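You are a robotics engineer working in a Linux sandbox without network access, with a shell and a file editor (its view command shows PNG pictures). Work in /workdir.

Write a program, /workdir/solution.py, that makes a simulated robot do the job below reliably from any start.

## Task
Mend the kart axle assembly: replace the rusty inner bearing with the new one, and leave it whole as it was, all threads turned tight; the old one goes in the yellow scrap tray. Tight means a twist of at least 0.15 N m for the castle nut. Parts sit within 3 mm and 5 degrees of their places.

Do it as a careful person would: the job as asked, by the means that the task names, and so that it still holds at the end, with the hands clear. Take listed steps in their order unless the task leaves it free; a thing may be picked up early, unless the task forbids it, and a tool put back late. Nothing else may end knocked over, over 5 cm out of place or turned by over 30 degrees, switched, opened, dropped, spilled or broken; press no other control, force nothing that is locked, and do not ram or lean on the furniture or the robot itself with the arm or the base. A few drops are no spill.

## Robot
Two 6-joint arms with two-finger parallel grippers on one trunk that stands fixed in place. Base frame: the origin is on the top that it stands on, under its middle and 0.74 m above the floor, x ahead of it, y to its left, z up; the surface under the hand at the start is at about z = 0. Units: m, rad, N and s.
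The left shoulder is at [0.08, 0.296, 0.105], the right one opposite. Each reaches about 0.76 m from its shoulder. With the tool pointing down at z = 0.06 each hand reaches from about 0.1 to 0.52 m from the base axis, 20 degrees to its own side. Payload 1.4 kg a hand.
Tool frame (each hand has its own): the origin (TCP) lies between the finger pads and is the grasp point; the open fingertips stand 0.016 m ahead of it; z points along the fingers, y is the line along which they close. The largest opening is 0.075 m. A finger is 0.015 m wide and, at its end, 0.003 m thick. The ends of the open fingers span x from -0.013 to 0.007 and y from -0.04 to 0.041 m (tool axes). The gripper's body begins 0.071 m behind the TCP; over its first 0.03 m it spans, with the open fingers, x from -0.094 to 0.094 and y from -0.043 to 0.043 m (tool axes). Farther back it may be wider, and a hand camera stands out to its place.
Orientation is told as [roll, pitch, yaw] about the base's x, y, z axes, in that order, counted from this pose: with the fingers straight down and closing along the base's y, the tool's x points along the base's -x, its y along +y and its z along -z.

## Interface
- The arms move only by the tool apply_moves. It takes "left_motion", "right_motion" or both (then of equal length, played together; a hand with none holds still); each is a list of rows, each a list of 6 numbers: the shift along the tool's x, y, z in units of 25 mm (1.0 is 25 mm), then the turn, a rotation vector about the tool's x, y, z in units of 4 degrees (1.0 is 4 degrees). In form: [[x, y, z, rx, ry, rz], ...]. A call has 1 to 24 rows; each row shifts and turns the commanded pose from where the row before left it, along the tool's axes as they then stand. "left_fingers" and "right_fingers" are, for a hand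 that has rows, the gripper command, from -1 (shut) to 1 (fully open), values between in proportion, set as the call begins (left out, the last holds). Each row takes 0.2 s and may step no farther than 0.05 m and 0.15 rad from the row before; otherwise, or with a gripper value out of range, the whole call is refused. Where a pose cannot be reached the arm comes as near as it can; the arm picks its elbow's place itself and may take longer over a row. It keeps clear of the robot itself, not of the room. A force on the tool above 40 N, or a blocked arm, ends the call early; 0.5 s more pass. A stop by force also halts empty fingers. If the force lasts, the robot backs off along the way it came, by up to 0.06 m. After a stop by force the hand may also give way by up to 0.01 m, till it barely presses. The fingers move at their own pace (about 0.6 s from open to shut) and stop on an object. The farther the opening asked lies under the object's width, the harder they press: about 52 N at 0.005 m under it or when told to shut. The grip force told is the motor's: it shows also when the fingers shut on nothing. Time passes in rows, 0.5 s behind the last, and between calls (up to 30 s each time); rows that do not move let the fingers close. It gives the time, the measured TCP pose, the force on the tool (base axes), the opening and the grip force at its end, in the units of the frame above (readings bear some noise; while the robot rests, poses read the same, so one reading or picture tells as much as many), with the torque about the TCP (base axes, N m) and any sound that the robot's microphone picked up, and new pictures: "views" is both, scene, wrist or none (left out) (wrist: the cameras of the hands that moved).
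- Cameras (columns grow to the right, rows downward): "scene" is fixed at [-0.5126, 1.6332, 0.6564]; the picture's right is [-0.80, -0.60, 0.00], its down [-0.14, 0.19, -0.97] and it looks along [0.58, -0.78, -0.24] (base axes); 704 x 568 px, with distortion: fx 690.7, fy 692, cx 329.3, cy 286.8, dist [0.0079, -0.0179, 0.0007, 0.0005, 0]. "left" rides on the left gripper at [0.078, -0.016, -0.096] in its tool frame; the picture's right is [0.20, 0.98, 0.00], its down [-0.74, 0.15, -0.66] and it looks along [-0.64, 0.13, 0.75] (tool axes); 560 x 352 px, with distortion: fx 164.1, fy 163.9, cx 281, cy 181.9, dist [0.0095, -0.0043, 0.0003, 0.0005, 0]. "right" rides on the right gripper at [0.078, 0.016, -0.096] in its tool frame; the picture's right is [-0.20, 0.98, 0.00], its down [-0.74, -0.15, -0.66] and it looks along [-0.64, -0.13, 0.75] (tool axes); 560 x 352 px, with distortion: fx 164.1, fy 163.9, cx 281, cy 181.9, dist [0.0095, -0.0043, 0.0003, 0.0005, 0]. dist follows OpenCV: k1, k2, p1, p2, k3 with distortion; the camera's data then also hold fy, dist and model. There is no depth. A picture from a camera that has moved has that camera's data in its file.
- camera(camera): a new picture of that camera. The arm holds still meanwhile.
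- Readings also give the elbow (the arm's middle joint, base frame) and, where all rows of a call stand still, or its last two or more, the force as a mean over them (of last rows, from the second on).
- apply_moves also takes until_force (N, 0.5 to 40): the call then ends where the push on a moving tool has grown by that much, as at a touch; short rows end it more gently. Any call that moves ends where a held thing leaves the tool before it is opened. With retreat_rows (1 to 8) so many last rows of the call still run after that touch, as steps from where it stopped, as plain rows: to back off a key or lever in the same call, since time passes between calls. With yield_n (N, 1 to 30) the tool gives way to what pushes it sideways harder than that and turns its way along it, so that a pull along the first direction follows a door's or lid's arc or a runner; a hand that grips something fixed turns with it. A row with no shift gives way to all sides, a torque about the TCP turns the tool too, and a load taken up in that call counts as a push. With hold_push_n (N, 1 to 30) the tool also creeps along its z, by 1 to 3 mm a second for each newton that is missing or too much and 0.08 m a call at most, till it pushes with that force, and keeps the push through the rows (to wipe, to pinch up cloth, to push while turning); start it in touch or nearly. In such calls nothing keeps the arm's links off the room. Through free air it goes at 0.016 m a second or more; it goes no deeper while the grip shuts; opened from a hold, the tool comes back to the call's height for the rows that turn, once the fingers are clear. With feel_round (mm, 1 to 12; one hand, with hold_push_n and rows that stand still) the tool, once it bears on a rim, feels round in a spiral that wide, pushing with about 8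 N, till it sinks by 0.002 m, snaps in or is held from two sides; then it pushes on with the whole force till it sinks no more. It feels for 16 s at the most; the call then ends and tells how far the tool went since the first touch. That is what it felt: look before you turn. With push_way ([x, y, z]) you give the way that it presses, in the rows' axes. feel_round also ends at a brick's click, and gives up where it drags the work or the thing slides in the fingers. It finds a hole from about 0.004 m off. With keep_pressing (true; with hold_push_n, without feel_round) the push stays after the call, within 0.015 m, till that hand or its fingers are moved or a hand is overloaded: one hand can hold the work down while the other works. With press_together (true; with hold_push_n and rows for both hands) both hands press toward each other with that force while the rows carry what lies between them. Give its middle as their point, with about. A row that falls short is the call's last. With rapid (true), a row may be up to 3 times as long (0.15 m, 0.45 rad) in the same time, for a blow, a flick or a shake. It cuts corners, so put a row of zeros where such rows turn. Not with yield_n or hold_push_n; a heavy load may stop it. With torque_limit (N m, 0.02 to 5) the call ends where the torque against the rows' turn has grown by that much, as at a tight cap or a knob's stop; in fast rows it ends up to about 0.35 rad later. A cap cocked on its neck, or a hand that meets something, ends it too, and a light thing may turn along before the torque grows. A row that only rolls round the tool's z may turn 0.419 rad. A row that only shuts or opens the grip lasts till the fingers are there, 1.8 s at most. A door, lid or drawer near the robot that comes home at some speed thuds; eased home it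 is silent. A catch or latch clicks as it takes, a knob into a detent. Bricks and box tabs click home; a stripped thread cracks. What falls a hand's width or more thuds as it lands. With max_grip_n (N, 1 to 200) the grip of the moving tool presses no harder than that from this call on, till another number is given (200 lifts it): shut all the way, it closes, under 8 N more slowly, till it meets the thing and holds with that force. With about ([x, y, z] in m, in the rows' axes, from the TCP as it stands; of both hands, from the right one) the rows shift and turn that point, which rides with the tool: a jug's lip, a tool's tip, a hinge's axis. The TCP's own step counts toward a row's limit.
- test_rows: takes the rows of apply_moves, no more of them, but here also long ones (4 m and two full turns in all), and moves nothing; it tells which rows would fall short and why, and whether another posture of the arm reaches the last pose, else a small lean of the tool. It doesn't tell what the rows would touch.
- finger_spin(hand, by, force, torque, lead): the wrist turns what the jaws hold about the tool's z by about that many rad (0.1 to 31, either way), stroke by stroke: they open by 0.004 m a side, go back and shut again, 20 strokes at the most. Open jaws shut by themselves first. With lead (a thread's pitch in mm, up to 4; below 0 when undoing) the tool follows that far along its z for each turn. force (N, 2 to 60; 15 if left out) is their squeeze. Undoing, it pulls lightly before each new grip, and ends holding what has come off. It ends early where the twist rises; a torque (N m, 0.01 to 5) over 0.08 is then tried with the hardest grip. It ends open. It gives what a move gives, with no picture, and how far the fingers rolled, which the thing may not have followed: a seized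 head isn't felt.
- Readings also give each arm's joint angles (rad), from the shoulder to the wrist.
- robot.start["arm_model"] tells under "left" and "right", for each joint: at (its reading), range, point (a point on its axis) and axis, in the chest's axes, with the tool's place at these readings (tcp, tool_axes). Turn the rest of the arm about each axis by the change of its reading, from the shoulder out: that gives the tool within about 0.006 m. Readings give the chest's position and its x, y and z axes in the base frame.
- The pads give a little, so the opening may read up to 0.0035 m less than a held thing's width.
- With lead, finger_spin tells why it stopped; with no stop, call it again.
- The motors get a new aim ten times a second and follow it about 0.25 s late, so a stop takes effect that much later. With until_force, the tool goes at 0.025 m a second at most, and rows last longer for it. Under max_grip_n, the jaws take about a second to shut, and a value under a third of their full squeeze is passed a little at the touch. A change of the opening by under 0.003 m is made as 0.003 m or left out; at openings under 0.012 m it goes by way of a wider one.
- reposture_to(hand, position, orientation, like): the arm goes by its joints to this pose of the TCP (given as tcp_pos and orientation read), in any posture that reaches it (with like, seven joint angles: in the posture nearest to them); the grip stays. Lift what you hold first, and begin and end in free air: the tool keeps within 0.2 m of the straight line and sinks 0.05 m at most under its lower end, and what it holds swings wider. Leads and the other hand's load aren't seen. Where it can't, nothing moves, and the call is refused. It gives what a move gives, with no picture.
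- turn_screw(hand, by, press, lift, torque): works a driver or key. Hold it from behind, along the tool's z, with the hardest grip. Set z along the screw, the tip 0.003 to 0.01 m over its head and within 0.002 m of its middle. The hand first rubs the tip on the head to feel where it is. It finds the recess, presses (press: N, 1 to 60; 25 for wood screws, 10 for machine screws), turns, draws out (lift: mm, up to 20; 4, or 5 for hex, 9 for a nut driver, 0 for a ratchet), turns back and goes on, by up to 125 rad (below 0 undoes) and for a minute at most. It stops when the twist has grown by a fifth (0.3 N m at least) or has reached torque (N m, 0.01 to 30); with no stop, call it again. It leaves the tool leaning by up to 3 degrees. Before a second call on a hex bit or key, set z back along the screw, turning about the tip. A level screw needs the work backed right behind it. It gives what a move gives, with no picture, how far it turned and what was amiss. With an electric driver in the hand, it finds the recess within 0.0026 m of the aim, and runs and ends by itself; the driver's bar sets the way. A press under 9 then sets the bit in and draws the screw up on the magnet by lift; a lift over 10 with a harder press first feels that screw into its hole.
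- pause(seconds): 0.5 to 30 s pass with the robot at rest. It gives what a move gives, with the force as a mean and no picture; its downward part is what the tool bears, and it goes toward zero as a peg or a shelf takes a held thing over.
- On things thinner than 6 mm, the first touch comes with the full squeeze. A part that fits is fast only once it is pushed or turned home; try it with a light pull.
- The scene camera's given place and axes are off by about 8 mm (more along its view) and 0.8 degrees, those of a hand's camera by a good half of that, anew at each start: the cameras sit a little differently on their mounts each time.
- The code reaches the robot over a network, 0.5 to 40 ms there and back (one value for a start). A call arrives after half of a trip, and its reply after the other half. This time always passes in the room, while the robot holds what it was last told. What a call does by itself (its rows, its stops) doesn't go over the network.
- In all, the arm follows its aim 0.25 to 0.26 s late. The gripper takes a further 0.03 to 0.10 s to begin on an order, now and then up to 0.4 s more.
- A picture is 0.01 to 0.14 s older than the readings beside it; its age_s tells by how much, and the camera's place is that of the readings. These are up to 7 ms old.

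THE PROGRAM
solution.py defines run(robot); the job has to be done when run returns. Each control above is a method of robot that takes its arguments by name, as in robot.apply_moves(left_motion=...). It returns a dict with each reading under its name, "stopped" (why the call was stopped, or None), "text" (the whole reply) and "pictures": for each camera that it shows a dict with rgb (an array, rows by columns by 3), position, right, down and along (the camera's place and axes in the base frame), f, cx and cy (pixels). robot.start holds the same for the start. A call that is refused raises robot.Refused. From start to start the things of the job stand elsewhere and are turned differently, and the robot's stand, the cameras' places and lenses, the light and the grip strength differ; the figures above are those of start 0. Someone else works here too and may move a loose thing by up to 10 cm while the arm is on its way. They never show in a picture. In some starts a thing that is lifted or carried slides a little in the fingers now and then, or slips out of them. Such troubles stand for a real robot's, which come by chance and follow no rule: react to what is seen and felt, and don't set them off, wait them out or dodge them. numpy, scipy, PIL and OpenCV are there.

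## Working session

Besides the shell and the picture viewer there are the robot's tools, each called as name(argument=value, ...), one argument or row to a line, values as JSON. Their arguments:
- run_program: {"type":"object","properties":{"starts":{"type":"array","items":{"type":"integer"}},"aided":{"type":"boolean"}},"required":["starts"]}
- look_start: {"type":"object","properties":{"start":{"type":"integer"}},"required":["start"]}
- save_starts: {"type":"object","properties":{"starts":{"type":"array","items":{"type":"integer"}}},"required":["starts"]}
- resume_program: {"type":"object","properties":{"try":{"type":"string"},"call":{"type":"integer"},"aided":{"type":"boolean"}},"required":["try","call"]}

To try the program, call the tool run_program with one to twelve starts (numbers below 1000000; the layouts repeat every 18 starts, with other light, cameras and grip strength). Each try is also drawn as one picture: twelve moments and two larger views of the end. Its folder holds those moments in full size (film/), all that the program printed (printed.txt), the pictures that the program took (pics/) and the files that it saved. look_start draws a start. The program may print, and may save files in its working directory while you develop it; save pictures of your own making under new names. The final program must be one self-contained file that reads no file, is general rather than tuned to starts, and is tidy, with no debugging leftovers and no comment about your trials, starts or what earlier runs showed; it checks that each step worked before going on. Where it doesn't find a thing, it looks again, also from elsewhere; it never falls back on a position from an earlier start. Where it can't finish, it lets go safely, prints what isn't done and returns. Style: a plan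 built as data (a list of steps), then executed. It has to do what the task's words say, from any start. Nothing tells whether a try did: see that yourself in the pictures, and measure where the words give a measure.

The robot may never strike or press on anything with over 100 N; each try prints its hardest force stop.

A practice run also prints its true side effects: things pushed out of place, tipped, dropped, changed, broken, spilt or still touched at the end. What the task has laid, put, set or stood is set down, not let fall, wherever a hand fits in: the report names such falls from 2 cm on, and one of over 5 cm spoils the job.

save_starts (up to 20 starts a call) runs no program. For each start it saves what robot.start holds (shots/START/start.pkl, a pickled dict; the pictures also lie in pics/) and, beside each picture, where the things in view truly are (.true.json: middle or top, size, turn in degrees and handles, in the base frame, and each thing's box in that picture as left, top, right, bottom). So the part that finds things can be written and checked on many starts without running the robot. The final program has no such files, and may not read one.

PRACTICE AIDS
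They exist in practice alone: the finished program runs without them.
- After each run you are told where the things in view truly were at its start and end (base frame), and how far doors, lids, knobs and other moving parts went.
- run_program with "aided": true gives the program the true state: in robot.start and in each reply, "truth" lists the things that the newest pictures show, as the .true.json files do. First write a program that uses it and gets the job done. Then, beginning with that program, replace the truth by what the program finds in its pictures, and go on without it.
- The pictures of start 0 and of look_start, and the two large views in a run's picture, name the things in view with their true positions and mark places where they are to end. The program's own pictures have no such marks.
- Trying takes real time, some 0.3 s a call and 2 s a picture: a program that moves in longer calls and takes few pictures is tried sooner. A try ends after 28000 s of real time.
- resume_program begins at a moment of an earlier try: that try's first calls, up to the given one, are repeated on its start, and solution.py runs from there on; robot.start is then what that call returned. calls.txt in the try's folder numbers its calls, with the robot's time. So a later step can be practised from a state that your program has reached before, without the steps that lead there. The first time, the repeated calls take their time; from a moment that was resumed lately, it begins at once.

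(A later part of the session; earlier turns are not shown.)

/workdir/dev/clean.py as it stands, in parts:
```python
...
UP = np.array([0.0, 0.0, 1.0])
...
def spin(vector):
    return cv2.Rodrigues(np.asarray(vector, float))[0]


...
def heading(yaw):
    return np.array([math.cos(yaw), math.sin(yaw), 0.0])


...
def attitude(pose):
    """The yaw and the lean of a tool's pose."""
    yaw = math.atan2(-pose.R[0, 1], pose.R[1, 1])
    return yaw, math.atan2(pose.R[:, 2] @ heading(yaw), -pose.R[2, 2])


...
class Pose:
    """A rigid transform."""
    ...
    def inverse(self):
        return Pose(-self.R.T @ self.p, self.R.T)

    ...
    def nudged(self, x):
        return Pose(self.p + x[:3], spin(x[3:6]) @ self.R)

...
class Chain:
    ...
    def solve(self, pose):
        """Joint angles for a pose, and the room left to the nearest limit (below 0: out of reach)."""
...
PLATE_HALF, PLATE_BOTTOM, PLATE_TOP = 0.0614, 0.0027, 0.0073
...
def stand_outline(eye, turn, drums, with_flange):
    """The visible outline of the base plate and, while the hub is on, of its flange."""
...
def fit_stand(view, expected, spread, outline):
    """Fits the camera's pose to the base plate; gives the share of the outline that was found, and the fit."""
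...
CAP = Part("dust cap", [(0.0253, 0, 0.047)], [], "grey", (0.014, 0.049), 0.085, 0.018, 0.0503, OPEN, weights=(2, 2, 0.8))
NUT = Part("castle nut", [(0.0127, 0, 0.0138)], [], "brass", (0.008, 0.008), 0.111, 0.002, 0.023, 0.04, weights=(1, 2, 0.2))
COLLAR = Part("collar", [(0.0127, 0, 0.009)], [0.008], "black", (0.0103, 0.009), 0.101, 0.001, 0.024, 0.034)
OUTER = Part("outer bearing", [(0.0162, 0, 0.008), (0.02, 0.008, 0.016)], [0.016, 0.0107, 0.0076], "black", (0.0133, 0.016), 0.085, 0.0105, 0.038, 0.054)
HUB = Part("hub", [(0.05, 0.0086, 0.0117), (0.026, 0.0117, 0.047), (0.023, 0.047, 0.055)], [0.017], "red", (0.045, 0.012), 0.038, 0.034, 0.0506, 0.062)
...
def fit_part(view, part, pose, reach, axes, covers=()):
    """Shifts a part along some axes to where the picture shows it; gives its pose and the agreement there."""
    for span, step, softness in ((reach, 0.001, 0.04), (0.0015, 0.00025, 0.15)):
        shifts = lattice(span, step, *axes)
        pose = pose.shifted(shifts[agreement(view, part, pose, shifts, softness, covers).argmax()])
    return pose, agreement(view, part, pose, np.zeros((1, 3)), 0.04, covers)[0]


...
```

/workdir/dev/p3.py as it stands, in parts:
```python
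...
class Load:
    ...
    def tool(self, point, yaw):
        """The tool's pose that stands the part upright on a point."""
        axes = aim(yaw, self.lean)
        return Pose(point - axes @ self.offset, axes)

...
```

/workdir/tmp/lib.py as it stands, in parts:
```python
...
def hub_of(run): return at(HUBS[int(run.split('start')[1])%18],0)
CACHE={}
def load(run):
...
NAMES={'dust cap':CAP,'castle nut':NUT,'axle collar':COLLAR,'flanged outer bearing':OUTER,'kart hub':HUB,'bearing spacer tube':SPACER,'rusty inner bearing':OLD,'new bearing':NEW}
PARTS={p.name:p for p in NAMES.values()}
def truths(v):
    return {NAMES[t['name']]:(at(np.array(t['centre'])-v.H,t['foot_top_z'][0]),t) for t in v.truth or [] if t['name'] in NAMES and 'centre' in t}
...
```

run_program(
  starts=[36,37,38,39,40,41,42,43,44,45,46,47],
  aided=true,
)

```text
start 36: the program ran to its end; ended at 954 s after 694 calls; force stops 0; side effects: none; picture: runs/025_start36/film.png
truly, at the start (base frame, m): new bearing middle [0.183, -0.222, 0.006], turned 43.0 degrees; kart hub middle [0.265, -0.12, 0.066], turned -90.0 degrees; dust cap middle [0.265, -0.12, 0.11], turned -90.0 degrees; yellow scrap tray top [0.37, 0.1, 0.004], turned -90.0 degrees; yellow scrap tray middle [0.37, 0.1, 0.014], turned -90.0 degrees; kart axle leaflet middle [0.545, -0.096, 0.133], turned -87.0 degrees; motor leaflet middle [0.59, 0.341, 0.133], turned 180.0 degrees; new spark plug middle [0.288, 0.515, 0.049], turned 180.0 degrees; carton leaflet middle [0.49, -0.621, 0.133], turned 0.0 degrees; reed block middle [0.222, 0.515, 0.027], turned 180.0 degrees; parts block middle [0.21, 0.515, 0.013], turned 180.0 degrees; small carburetor middle [0.135, 0.515, 0.064], turned 180.0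 degrees; filter dish middle [0.3, 0.615, 0.006], turned 180.0 degrees; pleated filter middle [0.21, 0.615, 0.014], turned 180.0 degrees; finned cylinder middle [0.703, 0.526, 0.026], turned -174.0 degrees
truly, at the end (base frame, m): new bearing middle [0.265, -0.12, 0.042], turned -18.0 degrees; kart hub middle [0.266, -0.12, 0.066], turned -91.0 degrees; dust cap middle [0.266, -0.12, 0.11], turned -89.0 degrees; rusty inner bearing middle [0.376, 0.105, 0.01], turned -80.0 degrees; yellow scrap tray top [0.37, 0.1, 0.004], turned -90.0 degrees; new spark plug middle [0.288, 0.515, 0.049], turned 180.0 degrees; reed block middle [0.222, 0.515, 0.027], turned 180.0 degrees; small carburetor middle [0.135, 0.515, 0.064], turned 180.0 degrees; parts block middle [0.21, 0.515, 0.013], turned 180.0 degrees; yellow scrap tray middle [0.37, 0.1, 0.014], turned -90.0 degrees; kart axle leaflet middle [0.545, -0.096, 0.133], turned -87.0 degrees; motor leaflet middle [0.59, 0.341, 0.133], turned 180.0 degrees; pleated filter middle [0.21, 0.615, 0.014], turned 180.0 degrees
end 954s calls 678 cpu 47 [('r', True), ('l', False)]

start 37: the program ran to its end; ended at 988 s after 756 calls; force stops 0; side effects: none; picture: runs/025_start37/film.png
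truly, at the start (base frame, m): new bearing middle [0.124, -0.026, 0.006], turned 114.0 degrees; kart hub middle [0.265, -0.07, 0.066], turned -90.0 degrees; dust cap middle [0.265, -0.07, 0.11], turned -90.0 degrees; yellow scrap tray top [0.37, 0.15, 0.004], turned -90.0 degrees; yellow scrap tray middle [0.37, 0.15, 0.014], turned -90.0 degrees; new spark plug middle [0.288, 0.565, 0.049], turned 180.0 degrees; reed block middle [0.222, 0.565, 0.027], turned 180.0 degrees; carton leaflet middle [0.49, -0.571, 0.133], turned 0.0 degrees; parts block middle [0.21, 0.565, 0.013], turned 180.0 degrees; motor leaflet middle [0.59, 0.391, 0.133], turned 180.0 degrees; small carburetor middle [0.135, 0.565, 0.064], turned 180.0 degrees; kart axle leaflet middle [0.601, -0.028, 0.133], turned -79.0 degrees; filter dish middle [0.3, 0.665, 0.006], turned 180.0 degrees; pleated filter middle [0.21, 0.665, 0.014], turned 180.0 degrees; filter cover middle [0.12, 0.655, 0.005], turned 180.0 degrees
truly, at the end (base frame, m): new bearing middle [0.265, -0.07, 0.042], turned 85.0 degrees; kart hub middle [0.265, -0.071, 0.066], turned -89.0 degrees; dust cap middle [0.265, -0.071, 0.11], turned -90.0 degrees; rusty inner bearing middle [0.375, 0.153, 0.01], turned -84.0 degrees; yellow scrap tray top [0.37, 0.15, 0.004], turned -90.0 degrees; yellow scrap tray middle [0.37, 0.15, 0.014], turned -90.0 degrees; new spark plug middle [0.288, 0.565, 0.049], turned 180.0 degrees; reed block middle [0.222, 0.565, 0.027], turned 180.0 degrees; small carburetor middle [0.135, 0.565, 0.064], turned 180.0 degrees; parts block middle [0.21, 0.565, 0.013], turned 180.0 degrees; motor leaflet middle [0.59, 0.391, 0.133], turned 180.0 degrees; carton leaflet middle [0.49, -0.571, 0.133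], turned 0.0 degrees
[676s #536] screw castle nut: Mishap('the castle nut does not go on')
end 988s calls 738 cpu 45 [('r', True), ('l', False)]

start 38: the program ran to its end; ended at 1042 s after 772 calls; force stops 0; side effects: none; picture: runs/025_start38/film.png
truly, at the start (base frame, m): new bearing middle [0.43, -0.232, 0.006], turned 141.0 degrees; kart hub middle [0.315, 0.03, 0.066], turned -90.0 degrees; dust cap middle [0.315, 0.03, 0.11], turned -90.0 degrees; yellow scrap tray top [0.42, 0.25, 0.004], turned -90.0 degrees; yellow scrap tray middle [0.42, 0.25, 0.014], turned -90.0 degrees; carton leaflet middle [0.54, -0.471, 0.133], turned 0.0 degrees; motor leaflet middle [0.64, 0.491, 0.133], turned 180.0 degrees; kart axle leaflet middle [0.62, 0.001, 0.133], turned -97.0 degrees; new spark plug middle [0.338, 0.665, 0.049], turned 180.0 degrees; reed block middle [0.272, 0.665, 0.027], turned 180.0 degrees; label feeder middle [0.23, -0.654, 0.038], turned 0.0 degrees; parts block middle [0.26, 0.665, 0.013], turned 180.0 degrees; small returns carton left top flap middle [0.43, -0.695, 0.01], turned to 0.0 degrees (shut 90.0, open 0.0); small carburetor middle [0.185, 0.665, 0.064], turned 180.0 degrees
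truly, at the end (base frame, m): kart hub middle [0.315, 0.03, 0.066], turned -91.0 degrees; dust cap middle [0.315, 0.03, 0.11], turned -90.0 degrees; rusty inner bearing middle [0.424, 0.25, 0.01], turned -53.0 degrees; yellow scrap tray top [0.42, 0.25, 0.004], turned -90.0 degrees; yellow scrap tray middle [0.42, 0.25, 0.014], turned -90.0 degrees; carton leaflet middle [0.54, -0.471, 0.133], turned 0.0 degrees
truly, parts that move: small returns carton left top flap turns from 90 (shut) to 0 (open) degrees: 0 at the start, 0 to 0 on the way, 0 at the end
end 1042s calls 756 cpu 53 [('l', True), ('r', True)]

start 39: the program ran to its end; ended at 962 s after 716 calls; force stops 0; side effects: none; picture: runs/025_start39/film.png
truly, at the start (base frame, m): new bearing middle [0.105, 0.057, 0.006], turned 74.0 degrees; kart hub middle [0.165, -0.07, 0.066], turned -90.0 degrees; dust cap middle [0.165, -0.07, 0.11], turned -90.0 degrees; yellow scrap tray top [0.27, 0.15, 0.004], turned -90.0 degrees; motor leaflet middle [0.49, 0.391, 0.133], turned 180.0 degrees; yellow scrap tray middle [0.27, 0.15, 0.014], turned -90.0 degrees; carton leaflet middle [0.39, -0.571, 0.133], turned 0.0 degrees; kart axle leaflet middle [0.512, -0.008, 0.133], turned -108.0 degrees; new spark plug middle [0.188, 0.565, 0.049], turned 180.0 degrees; finned cylinder middle [0.603, 0.576, 0.026], turned -174.0 degrees; reed block middle [0.122, 0.565, 0.027], turned 180.0 degrees; parts block middle [0.11, 0.565, 0.013], turned 180.0 degrees; filter dish middle [0.2, 0.665, 0.006], turned 180.0 degrees
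truly, at the end (base frame, m): new bearing middle [0.165, -0.07, 0.042], turned -11.0 degrees; kart hub middle [0.165, -0.07, 0.066], turned -90.0 degrees; dust cap middle [0.165, -0.07, 0.11], turned -90.0 degrees; rusty inner bearing middle [0.271, 0.151, 0.01], turned -90.0 degrees; yellow scrap tray top [0.27, 0.15, 0.004], turned -90.0 degrees; motor leaflet middle [0.49, 0.391, 0.133], turned 180.0 degrees; yellow scrap tray middle [0.27, 0.15, 0.014], turned -90.0 degrees; carton leaflet middle [0.39, -0.571, 0.133], turned 0.0 degrees; new spark plug middle [0.188, 0.565, 0.049], turned 180.0 degrees; reed block middle [0.122, 0.565, 0.027], turned 180.0 degrees; parts block middle [0.11, 0.565, 0.013], turned 180.0 degrees
[317s #200] set_aside collar: Lost('the collar is lost')
end 962s calls 700 cpu 44 [('r', True), ('l', False)]

start 40: the program ran to its end; ended at 1123 s after 922 calls; force stops 0; side effects: none; picture: runs/025_start40/film.png
truly, at the start (base frame, m): new bearing middle [0.351, -0.28, 0.006], turned -118.0 degrees; kart hub middle [0.315, -0.07, 0.066], turned -90.0 degrees; dust cap middle [0.315, -0.07, 0.11], turned -90.0 degrees; yellow scrap tray top [0.42, 0.15, 0.004], turned -90.0 degrees; yellow scrap tray middle [0.42, 0.15, 0.014], turned -90.0 degrees; motor leaflet middle [0.647, 0.4, 0.133], turned 179.0 degrees; new spark plug middle [0.338, 0.565, 0.049], turned 180.0 degrees; reed block middle [0.272, 0.565, 0.027], turned 180.0 degrees; parts block middle [0.26, 0.565, 0.013], turned 180.0 degrees; carton leaflet middle [0.54, -0.571, 0.133], turned 0.0 degrees; small carburetor middle [0.185, 0.565, 0.064], turned 180.0 degrees; kart axle leaflet middle [0.625, -0.028, 0.133], turned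 -90.0 degrees; filter dish middle [0.35, 0.665, 0.006], turned 180.0 degrees; pleated filter middle [0.26, 0.665, 0.014], turned 180.0 degrees
truly, at the end (base frame, m): kart hub middle [0.315, -0.069, 0.066], turned -91.0 degrees; dust cap middle [0.315, -0.069, 0.11], turned -90.0 degrees; rusty inner bearing middle [0.424, 0.154, 0.01], turned -83.0 degrees; yellow scrap tray top [0.42, 0.15, 0.004], turned -90.0 degrees; small carburetor middle [0.185, 0.565, 0.064], turned 180.0 degrees; yellow scrap tray middle [0.42, 0.15, 0.014], turned -90.0 degrees; new spark plug middle [0.338, 0.565, 0.049], turned 180.0 degrees; reed block middle [0.272, 0.565, 0.027], turned 180.0 degrees; parts block middle [0.26, 0.565, 0.013], turned 180.0 degrees
[417s #315] set_aside hub: Lost('the hub is lost')
end 1123s calls 906 cpu 52 [('r', True), ('l', False)]

start 41: the program ran to its end; ended at 1018 s after 775 calls; force stops 0; side effects: none; picture: runs/025_start41/film.png
truly, at the start (base frame, m): new bearing middle [0.378, -0.106, 0.006], turned -32.0 degrees; dust cap middle [0.315, 0.03, 0.11], turned -90.0 degrees; yellow scrap tray top [0.42, 0.25, 0.004], turned -90.0 degrees; yellow scrap tray middle [0.42, 0.25, 0.014], turned -90.0 degrees; carton leaflet middle [0.54, -0.471, 0.133], turned 0.0 degrees; motor leaflet middle [0.64, 0.491, 0.133], turned 180.0 degrees; kart axle leaflet middle [0.616, 0.038, 0.133], turned -83.0 degrees; new spark plug middle [0.338, 0.665, 0.049], turned 180.0 degrees; reed block middle [0.272, 0.665, 0.027], turned 180.0 degrees; label feeder middle [0.23, -0.654, 0.038], turned 0.0 degrees; parts block middle [0.26, 0.665, 0.013], turned 180.0 degrees; small carburetor middle [0.185, 0.665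, 0.064], turned 180.0 degrees
truly, at the end (base frame, m): kart hub middle [0.316, 0.029, 0.066], turned 179.0 degrees; dust cap middle [0.316, 0.029, 0.11], turned -90.0 degrees; rusty inner bearing middle [0.425, 0.251, 0.01], turned -53.0 degrees; yellow scrap tray top [0.42, 0.25, 0.004], turned -90.0 degrees; yellow scrap tray middle [0.42, 0.25, 0.014], turned -90.0 degrees; carton leaflet middle [0.54, -0.471, 0.133], turned 0.0 degrees
end 1018s calls 757 cpu 48 [('l', True), ('r', False)]

start 42: the program ran to its end; ended at 1086 s after 868 calls; force stops 0; side effects: none; picture: runs/025_start42/film.png
truly, at the start (base frame, m): new bearing middle [0.203, -0.173, 0.006], turned 59.0 degrees; kart hub middle [0.215, -0.02, 0.066], turned -90.0 degrees; dust cap middle [0.215, -0.02, 0.11], turned -90.0 degrees; yellow scrap tray top [0.32, 0.2, 0.004], turned -90.0 degrees; yellow scrap tray middle [0.32, 0.2, 0.014], turned -90.0 degrees; motor leaflet middle [0.54, 0.441, 0.133], turned 180.0 degrees; carton leaflet middle [0.44, -0.521, 0.133], turned 0.0 degrees; kart axle leaflet middle [0.52, -0.041, 0.133], turned -98.0 degrees; new spark plug middle [0.238, 0.615, 0.049], turned 180.0 degrees; reed block middle [0.172, 0.615, 0.027], turned 180.0 degrees; parts block middle [0.16, 0.615, 0.013], turned 180.0 degrees; small carburetor middle [0.085, 0.615, 0.064], turned 180.0 degrees
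truly, at the end (base frame, m): new bearing middle [0.215, -0.02, 0.042], turned 45.0 degrees; kart hub middle [0.215, -0.02, 0.066], turned -90.0 degrees; dust cap middle [0.215, -0.02, 0.11], turned -117.0 degrees; rusty inner bearing middle [0.324, 0.207, 0.01], turned -88.0 degrees; yellow scrap tray top [0.32, 0.2, 0.004], turned -90.0 degrees; yellow scrap tray middle [0.32, 0.2, 0.014], turned -90.0 degrees; carton leaflet middle [0.44, -0.521, 0.133], turned 0.0 degrees; motor leaflet middle [0.54, 0.441, 0.133], turned 180.0 degrees; new spark plug middle [0.238, 0.615, 0.049], turned 180.0 degrees; kart axle leaflet middle [0.52, -0.041, 0.133], turned -98.0 degrees
end 1086s calls 850 cpu 50 [('r', True), ('l', False)]

start 43: the program ran to its end; ended at 1156 s after 977 calls; force stops 0; side effects: none; picture: runs/025_start43/film.png
truly, at the start (base frame, m): new bearing middle [0.435, -0.226, 0.006], turned -22.0 degrees; kart hub middle [0.315, -0.12, 0.066], turned -90.0 degrees; dust cap middle [0.315, -0.12, 0.11], turned -90.0 degrees; yellow scrap tray top [0.42, 0.1, 0.004], turned -90.0 degrees; yellow scrap tray middle [0.42, 0.1, 0.014], turned -90.0 degrees; motor leaflet middle [0.64, 0.341, 0.133], turned 180.0 degrees; kart axle leaflet middle [0.588, -0.008, 0.133], turned -89.0 degrees; new spark plug middle [0.338, 0.515, 0.049], turned 180.0 degrees; reed block middle [0.272, 0.515, 0.027], turned 180.0 degrees; parts block middle [0.26, 0.515, 0.013], turned 180.0 degrees; carton leaflet middle [0.54, -0.621, 0.133], turned 0.0 degrees; small carburetor middle [0.185, 0.515, 0.064], turned 180.0 degrees; filter dish middle [0.35, 0.615, 0.006], turned 180.0 degrees; pleated filter middle [0.26, 0.615,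 0.014], turned 180.0 degrees
truly, at the end (base frame, m): new bearing middle [0.315, -0.12, 0.042], turned 1.0 degrees; kart hub middle [0.315, -0.121, 0.066], turned -90.0 degrees; dust cap middle [0.315, -0.121, 0.11], turned -90.0 degrees; rusty inner bearing middle [0.425, 0.103, 0.01], turned -81.0 degrees; yellow scrap tray top [0.42, 0.1, 0.004], turned -90.0 degrees; small carburetor middle [0.185, 0.515, 0.064], turned 180.0 degrees; new spark plug middle [0.338, 0.515, 0.049], turned 180.0 degrees; reed block middle [0.272, 0.515, 0.027], turned 180.0 degrees; parts block middle [0.26, 0.515, 0.013], turned 180.0 degrees; yellow scrap tray middle [0.42, 0.1, 0.014], turned -90.0 degrees
[505s #396] scrap rusty bearing: Lost('the rusty bearing is lost')
[523s #413] scrap rusty bearing: Lost('the rusty bearing is lost')
end 1156s calls 958 cpu 56 [('r', True), ('l', False)]

start 44: the program ran to its end; ended at 1033 s after 765 calls; force stops 0; side effects: none; picture: runs/025_start44/film.png
truly, at the start (base frame, m): new bearing middle [0.39, -0.125, 0.006], turned -106.0 degrees; kart hub middle [0.315, -0.02, 0.066], turned -90.0 degrees; dust cap middle [0.315, -0.02, 0.11], turned -90.0 degrees; yellow scrap tray top [0.42, 0.2, 0.004], turned -90.0 degrees; yellow scrap tray middle [0.42, 0.2, 0.014], turned -90.0 degrees; carton leaflet middle [0.54, -0.521, 0.133], turned 0.0 degrees; motor leaflet middle [0.64, 0.441, 0.133], turned 180.0 degrees; new spark plug middle [0.338, 0.615, 0.049], turned 180.0 degrees; reed block middle [0.272, 0.615, 0.027], turned 180.0 degrees; parts block middle [0.26, 0.615, 0.013], turned 180.0 degrees; kart axle leaflet middle [0.634, 0.016, 0.133], turned -79.0 degrees; small carburetor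 middle [0.185, 0.615, 0.064], turned 180.0 degrees; filter dish middle [0.35, 0.715, 0.006], turned 180.0 degrees; label feeder middle [0.23, -0.704, 0.038], turned 0.0 degrees
truly, at the end (base frame, m): new bearing middle [0.315, -0.02, 0.042], turned -88.0 degrees; bearing spacer tube middle [0.315, -0.02, 0.066], turned -95.0 degrees; kart hub middle [0.314, -0.02, 0.066], turned -90.0 degrees; dust cap middle [0.314, -0.02, 0.11], turned -90.0 degrees; rusty inner bearing middle [0.424, 0.201, 0.01], turned -53.0 degrees; yellow scrap tray top [0.42, 0.2, 0.004], turned -90.0 degrees; yellow scrap tray middle [0.42, 0.2, 0.014], turned -90.0 degrees; new spark plug middle [0.338, 0.615, 0.049], turned 180.0 degrees; small carburetor middle [0.185, 0.615, 0.064], turned 180.0 degrees; reed block middle [0.272, 0.615, 0.027], turned 180.0 degrees; carton leaflet middle [0.54, -0.521, 0.133], turned 0.0 degrees; parts block middle [0.26, 0.615, 0.013], turned 180.0 degrees
end 1033s calls 751 cpu 51 [('r', True), ('l', True)]

start 45: the program ran to its end; ended at 1008 s after 754 calls; force stops 0; side effects: none; picture: runs/025_start45/film.png
truly, at the start (base frame, m): kart hub middle [0.215, 0.03, 0.066], turned -90.0 degrees; dust cap middle [0.215, 0.03, 0.11], turned -90.0 degrees; yellow scrap tray top [0.32, 0.25, 0.004], turned -90.0 degrees; yellow scrap tray middle [0.32, 0.25, 0.014], turned -90.0 degrees; carton leaflet middle [0.44, -0.471, 0.133], turned 0.0 degrees; kart axle leaflet middle [0.535, 0.087, 0.133], turned -103.0 degrees; motor leaflet middle [0.54, 0.491, 0.133], turned 180.0 degrees; new spark plug middle [0.238, 0.665, 0.049], turned 180.0 degrees; small returns carton front top flap middle [0.365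, -0.691, 0.004], turned to 0.0 degrees (shut 90.0, open 0.0); small returns carton left top flap middle [0.33, -0.695, 0.01], turned to 0.0 degrees (shut 90.0, open 0.0); small returns carton back top flap middle [0.515, -0.691, 0.013], turned to 0.0 degrees (shut 90.0, open 0.0); reed block middle [0.172, 0.665, 0.027], turned 180.0 degrees
truly, at the end (base frame, m): kart hub middle [0.215, 0.03, 0.066], turned -89.0 degrees; dust cap middle [0.215, 0.03, 0.11], turned -90.0 degrees; rusty inner bearing middle [0.321, 0.25, 0.01], turned -39.0 degrees; yellow scrap tray top [0.32, 0.25, 0.004], turned -90.0 degrees; yellow scrap tray middle [0.32, 0.25, 0.014], turned -90.0 degrees; carton leaflet middle [0.44, -0.471, 0.133], turned 0.0 degrees; kart axle leaflet middle [0.535, 0.087, 0.133], turned -103.0 degrees; motor leaflet middle [0.54, 0.491, 0.133], turned 180.0 degrees
truly, parts that move: small returns carton front top flap turns from 90 (shut) to 0 (open) degrees: 0 at the start, 0 to 0 on the way, 0 at the end; small returns carton left top flap turns from 90 (shut) to 0 (open) degrees: 0 at the start, 0 to 0 on the way, 0 at the end; small returns carton back top flap turns from 90 (shut) to 0 (open) degrees: 0 at the start, 0 to 0 on the way, 0 at the end
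end 1008s calls 731 cpu 54 [('l', True), ('r', True)]

start 46: the simulator could not run this start; take another

start 47: the program ran to its end; ended at 1126 s after 960 calls; force stops 0; side effects: none; picture: runs/025_start47/film.png
truly, at the start (base frame, m): new bearing middle [0.153, -0.016, 0.006], turned -112.0 degrees; kart hub middle [0.315, 0.03, 0.066], turned -90.0 degrees; dust cap middle [0.315, 0.03, 0.11], turned -90.0 degrees; yellow scrap tray top [0.42, 0.25, 0.004], turned -90.0 degrees; yellow scrap tray middle [0.42, 0.25, 0.014], turned -90.0 degrees; carton leaflet middle [0.54, -0.471, 0.133], turned 0.0 degrees; kart axle leaflet middle [0.597, 0.044, 0.133], turned -94.0 degrees; motor leaflet middle [0.64, 0.491, 0.133], turned 180.0 degrees; new spark plug middle [0.338, 0.665, 0.049], turned 180.0 degrees; label feeder middle [0.23, -0.654, 0.038], turned 0.0 degrees; reed block middle [0.272, 0.665, 0.027], turned 180.0 degrees; parts block middle [0.26, 0.665, 0.013], turned 180.0 degrees; small carburetor middle [0.185, 0.665, 0.064], turned 180.0 degrees
truly, at the end (base frame, m): kart hub middle [0.315, 0.03, 0.066], turned -90.0 degrees; dust cap middle [0.315, 0.03, 0.11], turned -90.0 degrees; rusty inner bearing middle [0.425, 0.249, 0.01], turned -53.0 degrees; yellow scrap tray top [0.423, 0.25, 0.004], turned -90.0 degrees; yellow scrap tray middle [0.423, 0.25, 0.014], turned -90.0 degrees; carton leaflet middle [0.54, -0.471, 0.133], turned 0.0 degrees
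end 1126s calls 944 cpu 52 [('l', True), ('r', False)]
```

```bash
cd /workdir; python3 tmp/summ.py 025_start41 | cut -c1-260; python3 tmp/summ.py 025_start37 | grep -E 'screw'; python3 tmp/summ.py 025_start39 | grep collar;  python3 tmp/summ.py 025_start40 025_start43 | grep -E 'hub|rusty|nut'
```

```text
--- 025_start41
draw_back              #0      5s 
find_assembly          #4     37s s0.95 s0.96 s0.97 s0.93 s0.77 s0.94 s0.97 studs45.0
find_supplies          #32     0s tray0.94 arr[105.5 219.7 tray0.59 arr[106. 208.6 tray0.92 arr[107.1 221.6 tray0.07 arr[121.4 162. tray0.97 arr[106.8 218.6 tray0.96 arr[107.3 222.5 tray0.57 arr[105.6 205.9 f(62,-136)0.77
set_aside dust cap     #32    30s s0.97 L-1.8 spot([-120. 0. 0.],-1.0956) L10.0 f(-0.4,-0.4)0.69
set_aside castle nut   #59   230s s0.87 NF NF NF NT spot([ 0. 120. 0.],-0.5193) L11.0 f(+2.0,-0.5)0.7
set_aside collar       #183   30s s0.89 L6.7 spot([-100. -60. 0.],-1.1225) L10.8 f(-0.3,+0.0)0.89
set_aside outer bearin #213   29s s0.89 L-2.0 spot([120. 20. 0.],-0.5793) L8.9 f(+0.3,+0.3)0.86
set_aside hub          #240   32s s0.89 L-0.2 spot([-120. 120. 0.],-0.8195) L9.7 f(-0.3,+1.1)0.79
set_aside spacer       #266   28s s1.0 L0.4 spot([ 60. 100. 0.],-0.4842) L9.5 f(+1.3,+0.0)0.94
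scrap rusty bearing    #289   34s s1.0 L-0.6 tray0.93 arr[105.3 219.2 L10.7 f(+6.6,-0.6)0.91
mount new bearing      #318   43s f(+0.3,+0.0)0.89 L6.6 L5.7 s1.0 on1.49
mount spacer           #357   42s f(+1.6,+0.8)0.93 L-0.5 L5.5 s1.0 on1.66
mount hub              #401   54s f(+20.2,+56.4)0.84 f(+5.4,+16.6)0.82 f(-0.3,-0.3)0.82 L-0.7 L4.4 s0.93 on1.67
align hub              #454   22s s0.96 studs76.5 L0.2 s0.73 studs45.5
mount outer bearing    #476   36s f(+0.1,+1.2)0.83 L-0.2 L6.6 s0.72 on1.75
mount collar           #512   34s f(-0.5,+1.8)0.89 L7.9 L6.3 s0.73 on1.41
screw castle nut       #547  284s f(+2.0,-0.3)0.75 L8.2 L11.0 RT L5.3 STOP#709 TT s0.66 on1.51
press dust cap         #716   39s f(+0.7,+0.8)0.71 L0.0 L6.1 SNAP L4.5 s0.69 on1.85
stand_down             #754    8s 
screw castle nut       #502  315s f(+0.7,-0.5)0.76 L8.7 L11.1 RF !!#536'the castle nut does not go on') spot([-60. 100. 0.],1.2114) L11.0 f(+1.6,-0.1)0.73 f(+1.6,-0.2)0.72 L8.7 L11.4 RT L5.7 STOP#691 TT s0.86 on1.42
set_aside collar       #174   32s s0.79 L7.2 spot([120. 60. 0.],1.5262) L9.6 f- !!#200'the collar is lost') f(-0.2,-4.0)0.87
mount collar           #465   32s f(+1.0,+2.0)0.85 L6.9 L7.0 s0.92 on1.45
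set_aside castle nut   #60   273s s0.7 NF NF NF NF NT spot([ 0. -120. 0.],0.3839) L9.4 f(-2.8,-0.8)0.77
set_aside hub          #302   46s s0.91 L0.3 STOP#314 !!#315'the hub is lost') s0.7 on1.63 s0.95 L-0.4 spot([-120. 120. 0.],1.1946) L10.4 f(-0.5,+1.0)0.84
scrap rusty bearing    #367   31s s1.0 L-0.4 tray0.86 arr[106.6 220. L11.3 f(+3.3,+6.5)0.9
mount hub              #474   43s f(-0.4,+0.6)0.84 L-1.3 L8.0 s0.84 on1.67
align hub              #516   16s s0.81 studs41.0 L-0.1 s0.82 studs45.0
screw castle nut       #594  346s f(-3.0,-1.3)0.79 L5.5 L5.2 STOP#848 TT s0.8 on1.40
set_aside castle nut   #61   299s s0.87 NF NF NF NF NT spot([ 0. -120. 0.],0.2245) L10.9 f(-1.9,-0.8)0.75
set_aside hub          #334   32s s0.93 L-0.4 spot([-100. 160. 0.],1.1274) L11.4 f(+0.7,+0.5)0.81
scrap rusty bearing    #386   68s s1.0 L-0.2 STOP#395 !!#396'the rusty bearing is lost') s0.97 on1.49 s1.0 L-1.4 STOP#412 !!#413'the rusty bearing is lost') s0.97 on1.51 s0.96 L-3.4 tray0.8 arr[106.3 221.6 L11.6 f(+5.3,+6.0)0.85
mount hub              #525   47s f(+0.4,-0.4)0.82 L-1.7 L3.9 s0.87 on1.65
align hub              #573    1s s0.9 studs45.0
screw castle nut       #648  349s f(-2.0,-1.0)0.77 L7.7 L11.8 RT L6.4 STOP#906 TT s0.91 on1.44
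```

```bash
cd /workdir && cat tmp/moved.py; grep -E '^#' runs/025_start41/trace.txt | sed -n '/===== mount hub/,/===== mount outer/p' | cut -c1-170; cat > tmp/t1.py <<'EOF'
exec(open('tmp/lib.py').read())
last=None
for v in load('025_start41'):
    t=truths(v).get(HUB)
    if t:
        s=(tuple(np.round(t[0]*1000)),t[1].get('turn'))
        if s!=last: print(v.n,v.tag[-30:],s, {k:x for k,x in t[1].items() if k not in('box','centre','name')} if last is None else '')
        last=s
EOF
python3 tmp/t1.py
```

```text
import glob,os,sys; exec(open('tmp/lib.py').read())
runs=sorted((os.path.basename(p) for pat in sys.argv[1:] for p in glob.glob(f'runs/{pat}*')),key=lambda r:int(r.split('start')[1]))
for run in runs:
    last={}; out=[]
    for s in pickle.load(open(f'runs/{run}/shots.pkl','rb'))['shots']:
        for t in s['truth'] or []:
            if 'centre' not in t: continue
            c=np.array(t['centre']); n=t['name']
            if n not in NAMES and n in last and np.abs(c-last[n]).max()>0.0015: out.append(f"#{s['n']} {n} {np.round((c-last[n])*1000)}")
            if n in NAMES and t['tilt']>5: out.append(f"#{s['n']} {n} tilt {t['tilt']}")
            last[n]=c
    print(run,*out[:6])
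# ===== mount hub
# > pick_up hub lr
# >> lift hub lr
#   = is_allowed P[-121.   120.9  111.2][-47.   17.7] P[-121.   120.9   51.2][-47.   17.7] -> True
#   = choose_grip hub [-119.6  119.5    0. ] lr -> (left,-0.8195,0.3085)
#   find hub view 403 hint [-119.6  119.5    0. ] -> [-99.4 175.9   0. ] 0.84
#   = is_allowed P[-101.3  175.8  111.2][ 4.4 17.2] P[-101.3  175.8   51.2][ 4.4 17.2] -> True
#   = choose_grip hub [-99.4 175.9   0. ] lr -> (left,0.0776,0.3)
#   find hub view 405 hint [-99.4 175.9   0. ] -> [-94.  192.5   0. ] 0.82
#   = is_allowed P[-95.8 192.1 111.2][ 9.9 17.2] P[-95.8 192.1  51.2][ 9.9 17.2] -> True
#   = choose_grip hub [-94.  192.5   0. ] lr -> (left,0.1725,0.3)
#   find hub view 407 hint [-94.  192.5   0. ] -> [-94.3 192.2   0. ] 0.82
# >>> close_on hub [-94.3 192.2   0. ] 0.1725 0.3
#   = lower P[-96.1 191.9  51.2][ 9.9 17.2] -> -0.0007
#   = lift hub lr -> True
#   = lower P[-1.9  2.  80.6][-46.   16.8] -> 0.0044
# > leave_on_axle hub
#   stand share 0.93
# * on1.67
# ===== align hub
#   stand share 0.96
# * studs76.5
#   = lower P[-1.6  0.9 89.2][-30.3  17.2] -> 0.0002
#   stand share 0.73
# * studs45.5
# ===== mount outer bearing
6  ((np.float64(0.0), np.float64(0.0), np.float64(38.0)), None) {'size': [0.1, 0.095, 0.055], 'yaw': -90.0, 'tilt': 0, 'foot_top_z': [0.038, 0.093]}
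59 t_down [-120.    0.    0.] -1. ((np.float64(-1.0), np.float64(1.0), np.float64(38.0)), None) 
266 t_down [-120.  120.    0.] -0. ((np.float64(-121.0), np.float64(122.0), np.float64(0.0)), None) 
403 pick_up hub lr/lift hub lr ((np.float64(-100.0), np.float64(177.0), np.float64(0.0)), None) 
405 pick_up hub lr/lift hub lr ((np.float64(-94.0), np.float64(193.0), np.float64(0.0)), None) 
423 held ((np.float64(-2.0), np.float64(8.0), np.float64(143.0)), None) 
454 leave_on_axle hub ((np.float64(0.0), np.float64(0.0), np.float64(38.0)), None) 
476  ((np.float64(1.0), np.float64(0.0), np.float64(38.0)), None) 
716 leave_on_axle castle nut ((np.float64(1.0), np.float64(-1.0), np.float64(38.0)), None) 
```

```bash
cd /workdir && cat > tmp/t2.py <<'EOF'
import glob,os,sys
exec(open('tmp/lib.py').read())
from collections import defaultdict
res=defaultdict(list)
for p in sorted(glob.glob('runs/02[25]_*')):
    run=os.path.basename(p)
    if not os.path.exists(p+'/shots.pkl'): continue
    for s in pickle.load(open(p+'/shots.pkl','rb'))['shots']:
        if s['tag'].endswith('held') and s.get('held'):
            part=PARTS[s['held']]; tool=Pose(*s['tool']); H=hub_of(run)
            t=[t for t in s['truth'] or [] if NAMES.get(t['name']) is part and 'centre' in t]
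            if not t: continue
            t=t[0]; c=np.array(t['centre'])-H; mid=tool(s['offset'])+UP*part.height/2
            yaw=attitude(tool)[0]; e=(c-mid)@spin(UP*yaw)
            res[part.name].append((run,np.round(e*1000,1),t['tilt']))
for k,v in res.items():
    a=np.array([x[1] for x in v]); print(k,len(v),'mean',a.mean(0).round(1),'sd',a.std(0).round(1),'tilt',[x[2] for x in v])
for x in res['castle nut']: print(x)
EOF
python3 tmp/t2.py; python3 tmp/summ.py $(cd runs; ls -d 022* 025* | grep -v 46) | grep -E '^(---|screw)' | paste - - | cut -c1-190
```

```text
new bearing 21 mean [ 0.6  0.2 -0.7] sd [2.  0.9 0.9] tilt [0, 1, 1, 1, 1, 1, 1, 1, 1, 0, 1, 1, 3, 1, 1, 1, 1, 1, 1, 1, 1]
spacer 21 mean [1.6 0.1 0. ] sd [1.2 0.8 0.7] tilt [1, 1, 1, 1, 0, 0, 1, 0, 1, 1, 0, 1, 0, 1, 0, 0, 0, 0, 1, 0, 0]
hub 21 mean [ 1.4  0.  -0.3] sd [1.4 1.  1.3] tilt [3, 3, 2, 3, 2, 3, 2, 3, 2, 2, 2, 2, 4, 2, 0, 1, 2, 2, 3, 3, 2]
outer bearing 21 mean [ 0.5  0.3 -0.4] sd [1.2 1.1 1.1] tilt [1, 0, 1, 0, 0, 1, 0, 1, 0, 1, 1, 1, 1, 1, 3, 1, 0, 1, 0, 1, 2]
collar 21 mean [ 1.   0.  -1.1] sd [1.5 1.1 0.6] tilt [1, 0, 0, 0, 1, 0, 0, 0, 0, 0, 0, 0, 1, 0, 1, 0, 0, 0, 0, 0, 1]
castle nut 22 mean [ 1.4  0.1 -0.2] sd [1.9 1.6 0.7] tilt [1, 0, 0, 1, 0, 0, 0, 0, 0, 1, 1, 1, 1, 1, 0, 1, 1, 0, 0, 0, 1, 1]
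dust cap 23 mean [0.5 0.  1.8] sd [1.6 1.1 0.9] tilt [1, 0, 1, 0, 0, 0, 0, 3, 0, 1, 1, 0, 1, 0, 0, 0, 0, 0, 1, 0, 0, 1, 0]
('022_start12', array([ 1.1,  1.1, -1.1]), 1)
('022_start14', array([-1.3, -0.4, -0.7]), 0)
('022_start19', array([ 1.7, -2.2, -0.1]), 0)
('022_start2', array([ 0.8,  1.8, -0.8]), 1)
('022_start21', array([5.5, 1. , 0.3]), 0)
('022_start23', array([ 0.7,  1. , -0.2]), 0)
('022_start26', array([1.6, 1.9, 0.7]), 0)
('022_start27', array([ 2. , -0.1, -0.6]), 0)
('022_start34', array([ 0.2,  0.8, -0.8]), 0)
('022_start35', array([ 0.5,  0.7, -1. ]), 1)
('025_start36', array([ 3.7, -1.9,  0.9]), 1)
('025_start37', array([ 0.9, -3.1, -1.1]), 1)
('025_start37', array([ 0.8, -3.5, -0.2]), 1)
('025_start38', array([-0.1,  0.8,  0.5]), 1)
('025_start39', array([-1.5, -1.4,  0. ]), 0)
('025_start40', array([-0.1,  1.3,  0.9]), 1)
('025_start41', array([5.9, 1.9, 0.7]), 1)
('025_start42', array([ 3. ,  0.2, -0.5]), 0)
('025_start43', array([ 0.6, -1.4, -1.2]), 0)
('025_start44', array([3.6, 2.2, 1.2]), 0)
('025_start45', array([ 0.5,  0.4, -0.5]), 1)
('025_start47', array([ 0.3,  1.2, -0.1]), 1)
--- 022_start11	--- 022_start12
screw castle nut       #508  256s f(+1.8,+1.4)0.74 L10.0 L7.4 STOP#655 TT s0.97 on1.49	--- 022_start14
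screw castle nut       #511  244s f(-2.0,-0.7)0.74 L6.9 L6.4 STOP#647 TT s0.9 on1.49	--- 022_start16
--- 022_start19	screw castle nut       #507  243s f(-0.5,+1.7)0.72 L6.9 L11.7 RT L5.9 STOP#633 TT s0.88 on1.49
--- 022_start2	screw castle nut       #584  254s f(+1.2,+0.2)0.8 L10.1 L6.9 STOP#728 TT s0.88 on1.44
--- 022_start21	screw castle nut       #513  260s f(-3.0,-2.3)0.75 L7.4 L10.7 RT L5.3 STOP#651 TT s0.93 on1.49
--- 022_start23	screw castle nut       #525  240s f(+1.0,-0.2)0.75 L9.6 L6.8 STOP#656 TT s0.92 on1.52
--- 022_start26	screw castle nut       #550  245s f(-2.8,-1.0)0.79 L6.2 L10.3 RT L5.1 STOP#680 TT s0.84 on1.51
--- 022_start27	screw castle nut       #529  254s f(+0.2,-0.5)0.75 L8.0 L11.3 RT L5.8 STOP#667 TT s0.98 on1.49
--- 022_start34	screw castle nut       #525  243s f(-0.3,-2.7)0.78 L8.2 L6.1 STOP#658 TT s0.97 on1.37
--- 022_start35	screw castle nut       #540  252s f(-1.3,-0.2)0.76 L9.5 L7.1 STOP#683 TT s0.86 on1.57
--- 025_start36	screw castle nut       #497  262s f(-0.9,+1.0)0.77 L7.8 L10.1 RT L4.2 STOP#632 TT s0.91 on1.48
--- 025_start37	screw castle nut       #502  315s f(+0.7,-0.5)0.76 L8.7 L11.1 RF !!#536'the castle nut does not go on') spot([-60. 100. 0.],1.2114) L11.0 f(+1.6,-0.1)0.73 f(+1.6,-0.2)0.72 L8
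--- 025_start38	screw castle nut       #572  242s f(-1.5,-0.2)0.77 L8.1 L6.2 STOP#699 TT s0.98 on1.45
--- 025_start39	screw castle nut       #496  262s f(-1.2,-3.1)0.8 L8.0 L10.8 RT L5.8 STOP#644 TT s0.91 on1.45
--- 025_start40	screw castle nut       #594  346s f(-3.0,-1.3)0.79 L5.5 L5.2 STOP#848 TT s0.8 on1.40
--- 025_start41	screw castle nut       #547  284s f(+2.0,-0.3)0.75 L8.2 L11.0 RT L5.3 STOP#709 TT s0.66 on1.51
--- 025_start42	screw castle nut       #510  378s f(+1.7,-1.7)0.78 L6.6 L11.4 RT L6.3 STOP#790 TT s0.93 on1.47
--- 025_start43	screw castle nut       #648  349s f(-2.0,-1.0)0.77 L7.7 L11.8 RT L6.4 STOP#906 TT s0.91 on1.44
--- 025_start44	screw castle nut       #551  267s f(+0.0,-1.0)0.78 L5.4 L10.6 RT L4.9 STOP#698 TT s0.95 on1.35
--- 025_start45	screw castle nut       #545  248s f(-0.5,-0.3)0.75 L8.4 L6.4 STOP#685 TT s0.94 on1.46
--- 025_start47	screw castle nut       #644  334s f(+1.5,+0.5)0.77 L9.1 L6.5 STOP#889 TT s0.94 on1.53
```

```bash
cd /workdir && cat > tmp/t3.py <<'EOF'
import glob,os,sys
exec(open('tmp/lib.py').read())
from collections import defaultdict
res=defaultdict(list)
for p in sorted(glob.glob('runs/02[25]_*')):
    run=os.path.basename(p)
    if not os.path.exists(p+'/shots.pkl'): continue
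    for v in load(run):
        s=v.rec
        if s['tag'].endswith('held') and s.get('held'):
            part=PARTS[s['held']]; tool=Pose(*s['tool']); H=hub_of(run)
            t=[t for t in s['truth'] or [] if NAMES.get(t['name']) is part and 'centre' in t]
            if not t: continue
            t=t[0]; c=np.array(t['centre'])-H; mid=tool(s['offset'])+UP*part.height/2
            yaw=attitude(tool)[0]; e=(c-mid)@spin(UP*yaw)
            drums=[d for d in v.drums if d[4]!=PLATE_TOP]
            hubon=part in (OUTER,COLLAR,NUT,CAP)
            spread=np.diag(np.r_[[0.0012]*3,[0.003]*3]**2)
            share,fit=fit_stand(v,v.pose,spread,lambda eye:stand_outline(eye,0.0,drums,hubon))
            if fit is None: continue
            x=np.linalg.solve(fit[0]+np.linalg.inv(spread),fit[1]); cam=v.pose.nudged(x)
            tool2=cam*v.pose.inverse()*tool; mid2=tool2(s['offset'])+UP*part.height/2
            e2=(c-mid2)@spin(UP*yaw)
            v.pose=cam
            pose,score=fit_part(v,part,Pose(tool2(s['offset'])),0.005,[heading(yaw)])
            e3=(c-pose.p-UP*part.height/2)@spin(UP*yaw)
            res[part.name].append((run,np.round(e*1000,1),np.round(e2*1000,1),np.round(e3*1000,1),round(share,2),round(float(score),2)))
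    CACHE.clear()
for k,v in res.items():
    print(k,len(v),*[f'| {np.array([x[i] for x in v]).mean(0).round(1)[:2]} sd {np.array([x[i] for x in v]).std(0).round(1)[:2]}' for i in (1,2,3)],'share min',min(x[4] for x in v),'score',np.percentile([x[5] for x in v],[0,50]))
for x in res['castle nut']: print(*x)
EOF
python3 tmp/t3.py
```

```text
new bearing 21 | [0.6 0.2] sd [2.  0.9] | [1.  0.1] sd [2.  0.9] | [7.5 0.1] sd [2.  0.9] share min 0.91 score [0. 0.]
spacer 21 | [1.6 0.1] sd [1.2 0.8] | [1.4 0.1] sd [1.1 0.8] | [7.9 0.1] sd [1.1 0.8] share min 0.92 score [0. 0.]
hub 21 | [1.4 0. ] sd [1.4 1. ] | [ 1.4 -0. ] sd [1.4 0.9] | [ 7.9 -0. ] sd [1.4 0.9] share min 0.94 score [0. 0.]
outer bearing 21 | [0.5 0.3] sd [1.2 1.1] | [0.6 0.2] sd [1.2 1.3] | [7.1 0.2] sd [1.2 1.3] share min 0.77 score [0. 0.]
collar 21 | [1. 0.] sd [1.5 1.1] | [1.2 0. ] sd [1.5 1.3] | [7.7 0. ] sd [1.5 1.3] share min 0.75 score [0. 0.]
castle nut 22 | [1.4 0.1] sd [1.9 1.6] | [1.2 0.2] sd [1.9 1.7] | [7.7 0.2] sd [1.9 1.7] share min 0.73 score [0. 0.]
dust cap 23 | [0.5 0. ] sd [1.6 1.1] | [ 0.6 -0. ] sd [1.7 1.4] | [ 7.1 -0. ] sd [1.7 1.4] share min 0.76 score [0. 0.]
022_start12 [ 1.1  1.1 -1.1] [ 0.8  1.4 -0.5] [ 7.3  1.4 -0.5] 0.94 0.0
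022_start14 [-1.3 -0.4 -0.7] [-1.6 -0.6 -0.8] [ 4.9 -0.6 -0.8] 0.9 0.0
022_start19 [ 1.7 -2.2 -0.1] [ 1.1 -2.3 -0.6] [ 7.6 -2.3 -0.6] 0.86 0.0
022_start2 [ 0.8  1.8 -0.8] [ 0.4  2.4 -0.2] [ 6.9  2.4 -0.2] 0.89 0.0
022_start21 [5.5 1.  0.3] [5.7 1.1 0.1] [12.2  1.1  0.1] 0.96 0.0
022_start23 [ 0.7  1.  -0.2] [0.7 0.7 0.1] [7.2 0.7 0.1] 0.94 0.0
022_start26 [1.6 1.9 0.7] [1.1 1.3 0.2] [7.6 1.3 0.2] 0.78 0.0
022_start27 [ 2.  -0.1 -0.6] [ 2.2 -0.3 -0.4] [ 8.7 -0.3 -0.4] 0.95 0.0
022_start34 [ 0.2  0.8 -0.8] [-0.6  1.5 -0.8] [ 5.9  1.5 -0.8] 0.95 0.0
022_start35 [ 0.5  0.7 -1. ] [ 0.5  1.4 -0.6] [ 7.   1.4 -0.6] 0.94 0.0
025_start36 [ 3.7 -1.9  0.9] [ 3.1 -2.2  0.8] [ 9.6 -2.2  0.8] 0.95 0.0
025_start37 [ 0.9 -3.1 -1.1] [ 0.2 -2.7 -1.2] [ 6.7 -2.7 -1.2] 0.87 0.0
025_start37 [ 0.8 -3.5 -0.2] [ 0.1 -3.2 -0.3] [ 6.6 -3.2 -0.3] 0.84 0.0
025_start38 [-0.1  0.8  0.5] [0.  0.8 0.9] [6.5 0.8 0.9] 0.97 0.0
025_start39 [-1.5 -1.4  0. ] [-1.7 -1.8 -0.8] [ 4.8 -1.8 -0.8] 0.89 0.0
025_start40 [-0.1  1.3  0.9] [0.5 1.4 1.6] [7.  1.4 1.6] 0.87 0.0
025_start41 [5.9 1.9 0.7] [5.9 1.4 1. ] [12.4  1.4  1. ] 0.73 0.0
025_start42 [ 3.   0.2 -0.5] [ 2.4  0.2 -1. ] [ 8.9  0.2 -1. ] 0.9 0.0
025_start43 [ 0.6 -1.4 -1.2] [ 0.9 -0.9 -1.2] [ 7.4 -0.9 -1.2] 0.94 0.0
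025_start44 [3.6 2.2 1.2] [3.6 2.7 1.6] [10.1  2.7  1.6] 0.95 0.0
025_start45 [ 0.5  0.4 -0.5] [ 0.6  0.3 -0.3] [ 7.1  0.3 -0.3] 0.94 0.0
025_start47 [ 0.3  1.2 -0.1] [-0.   1.8  0.1] [6.5 1.8 0.1] 0.93 0.0
```

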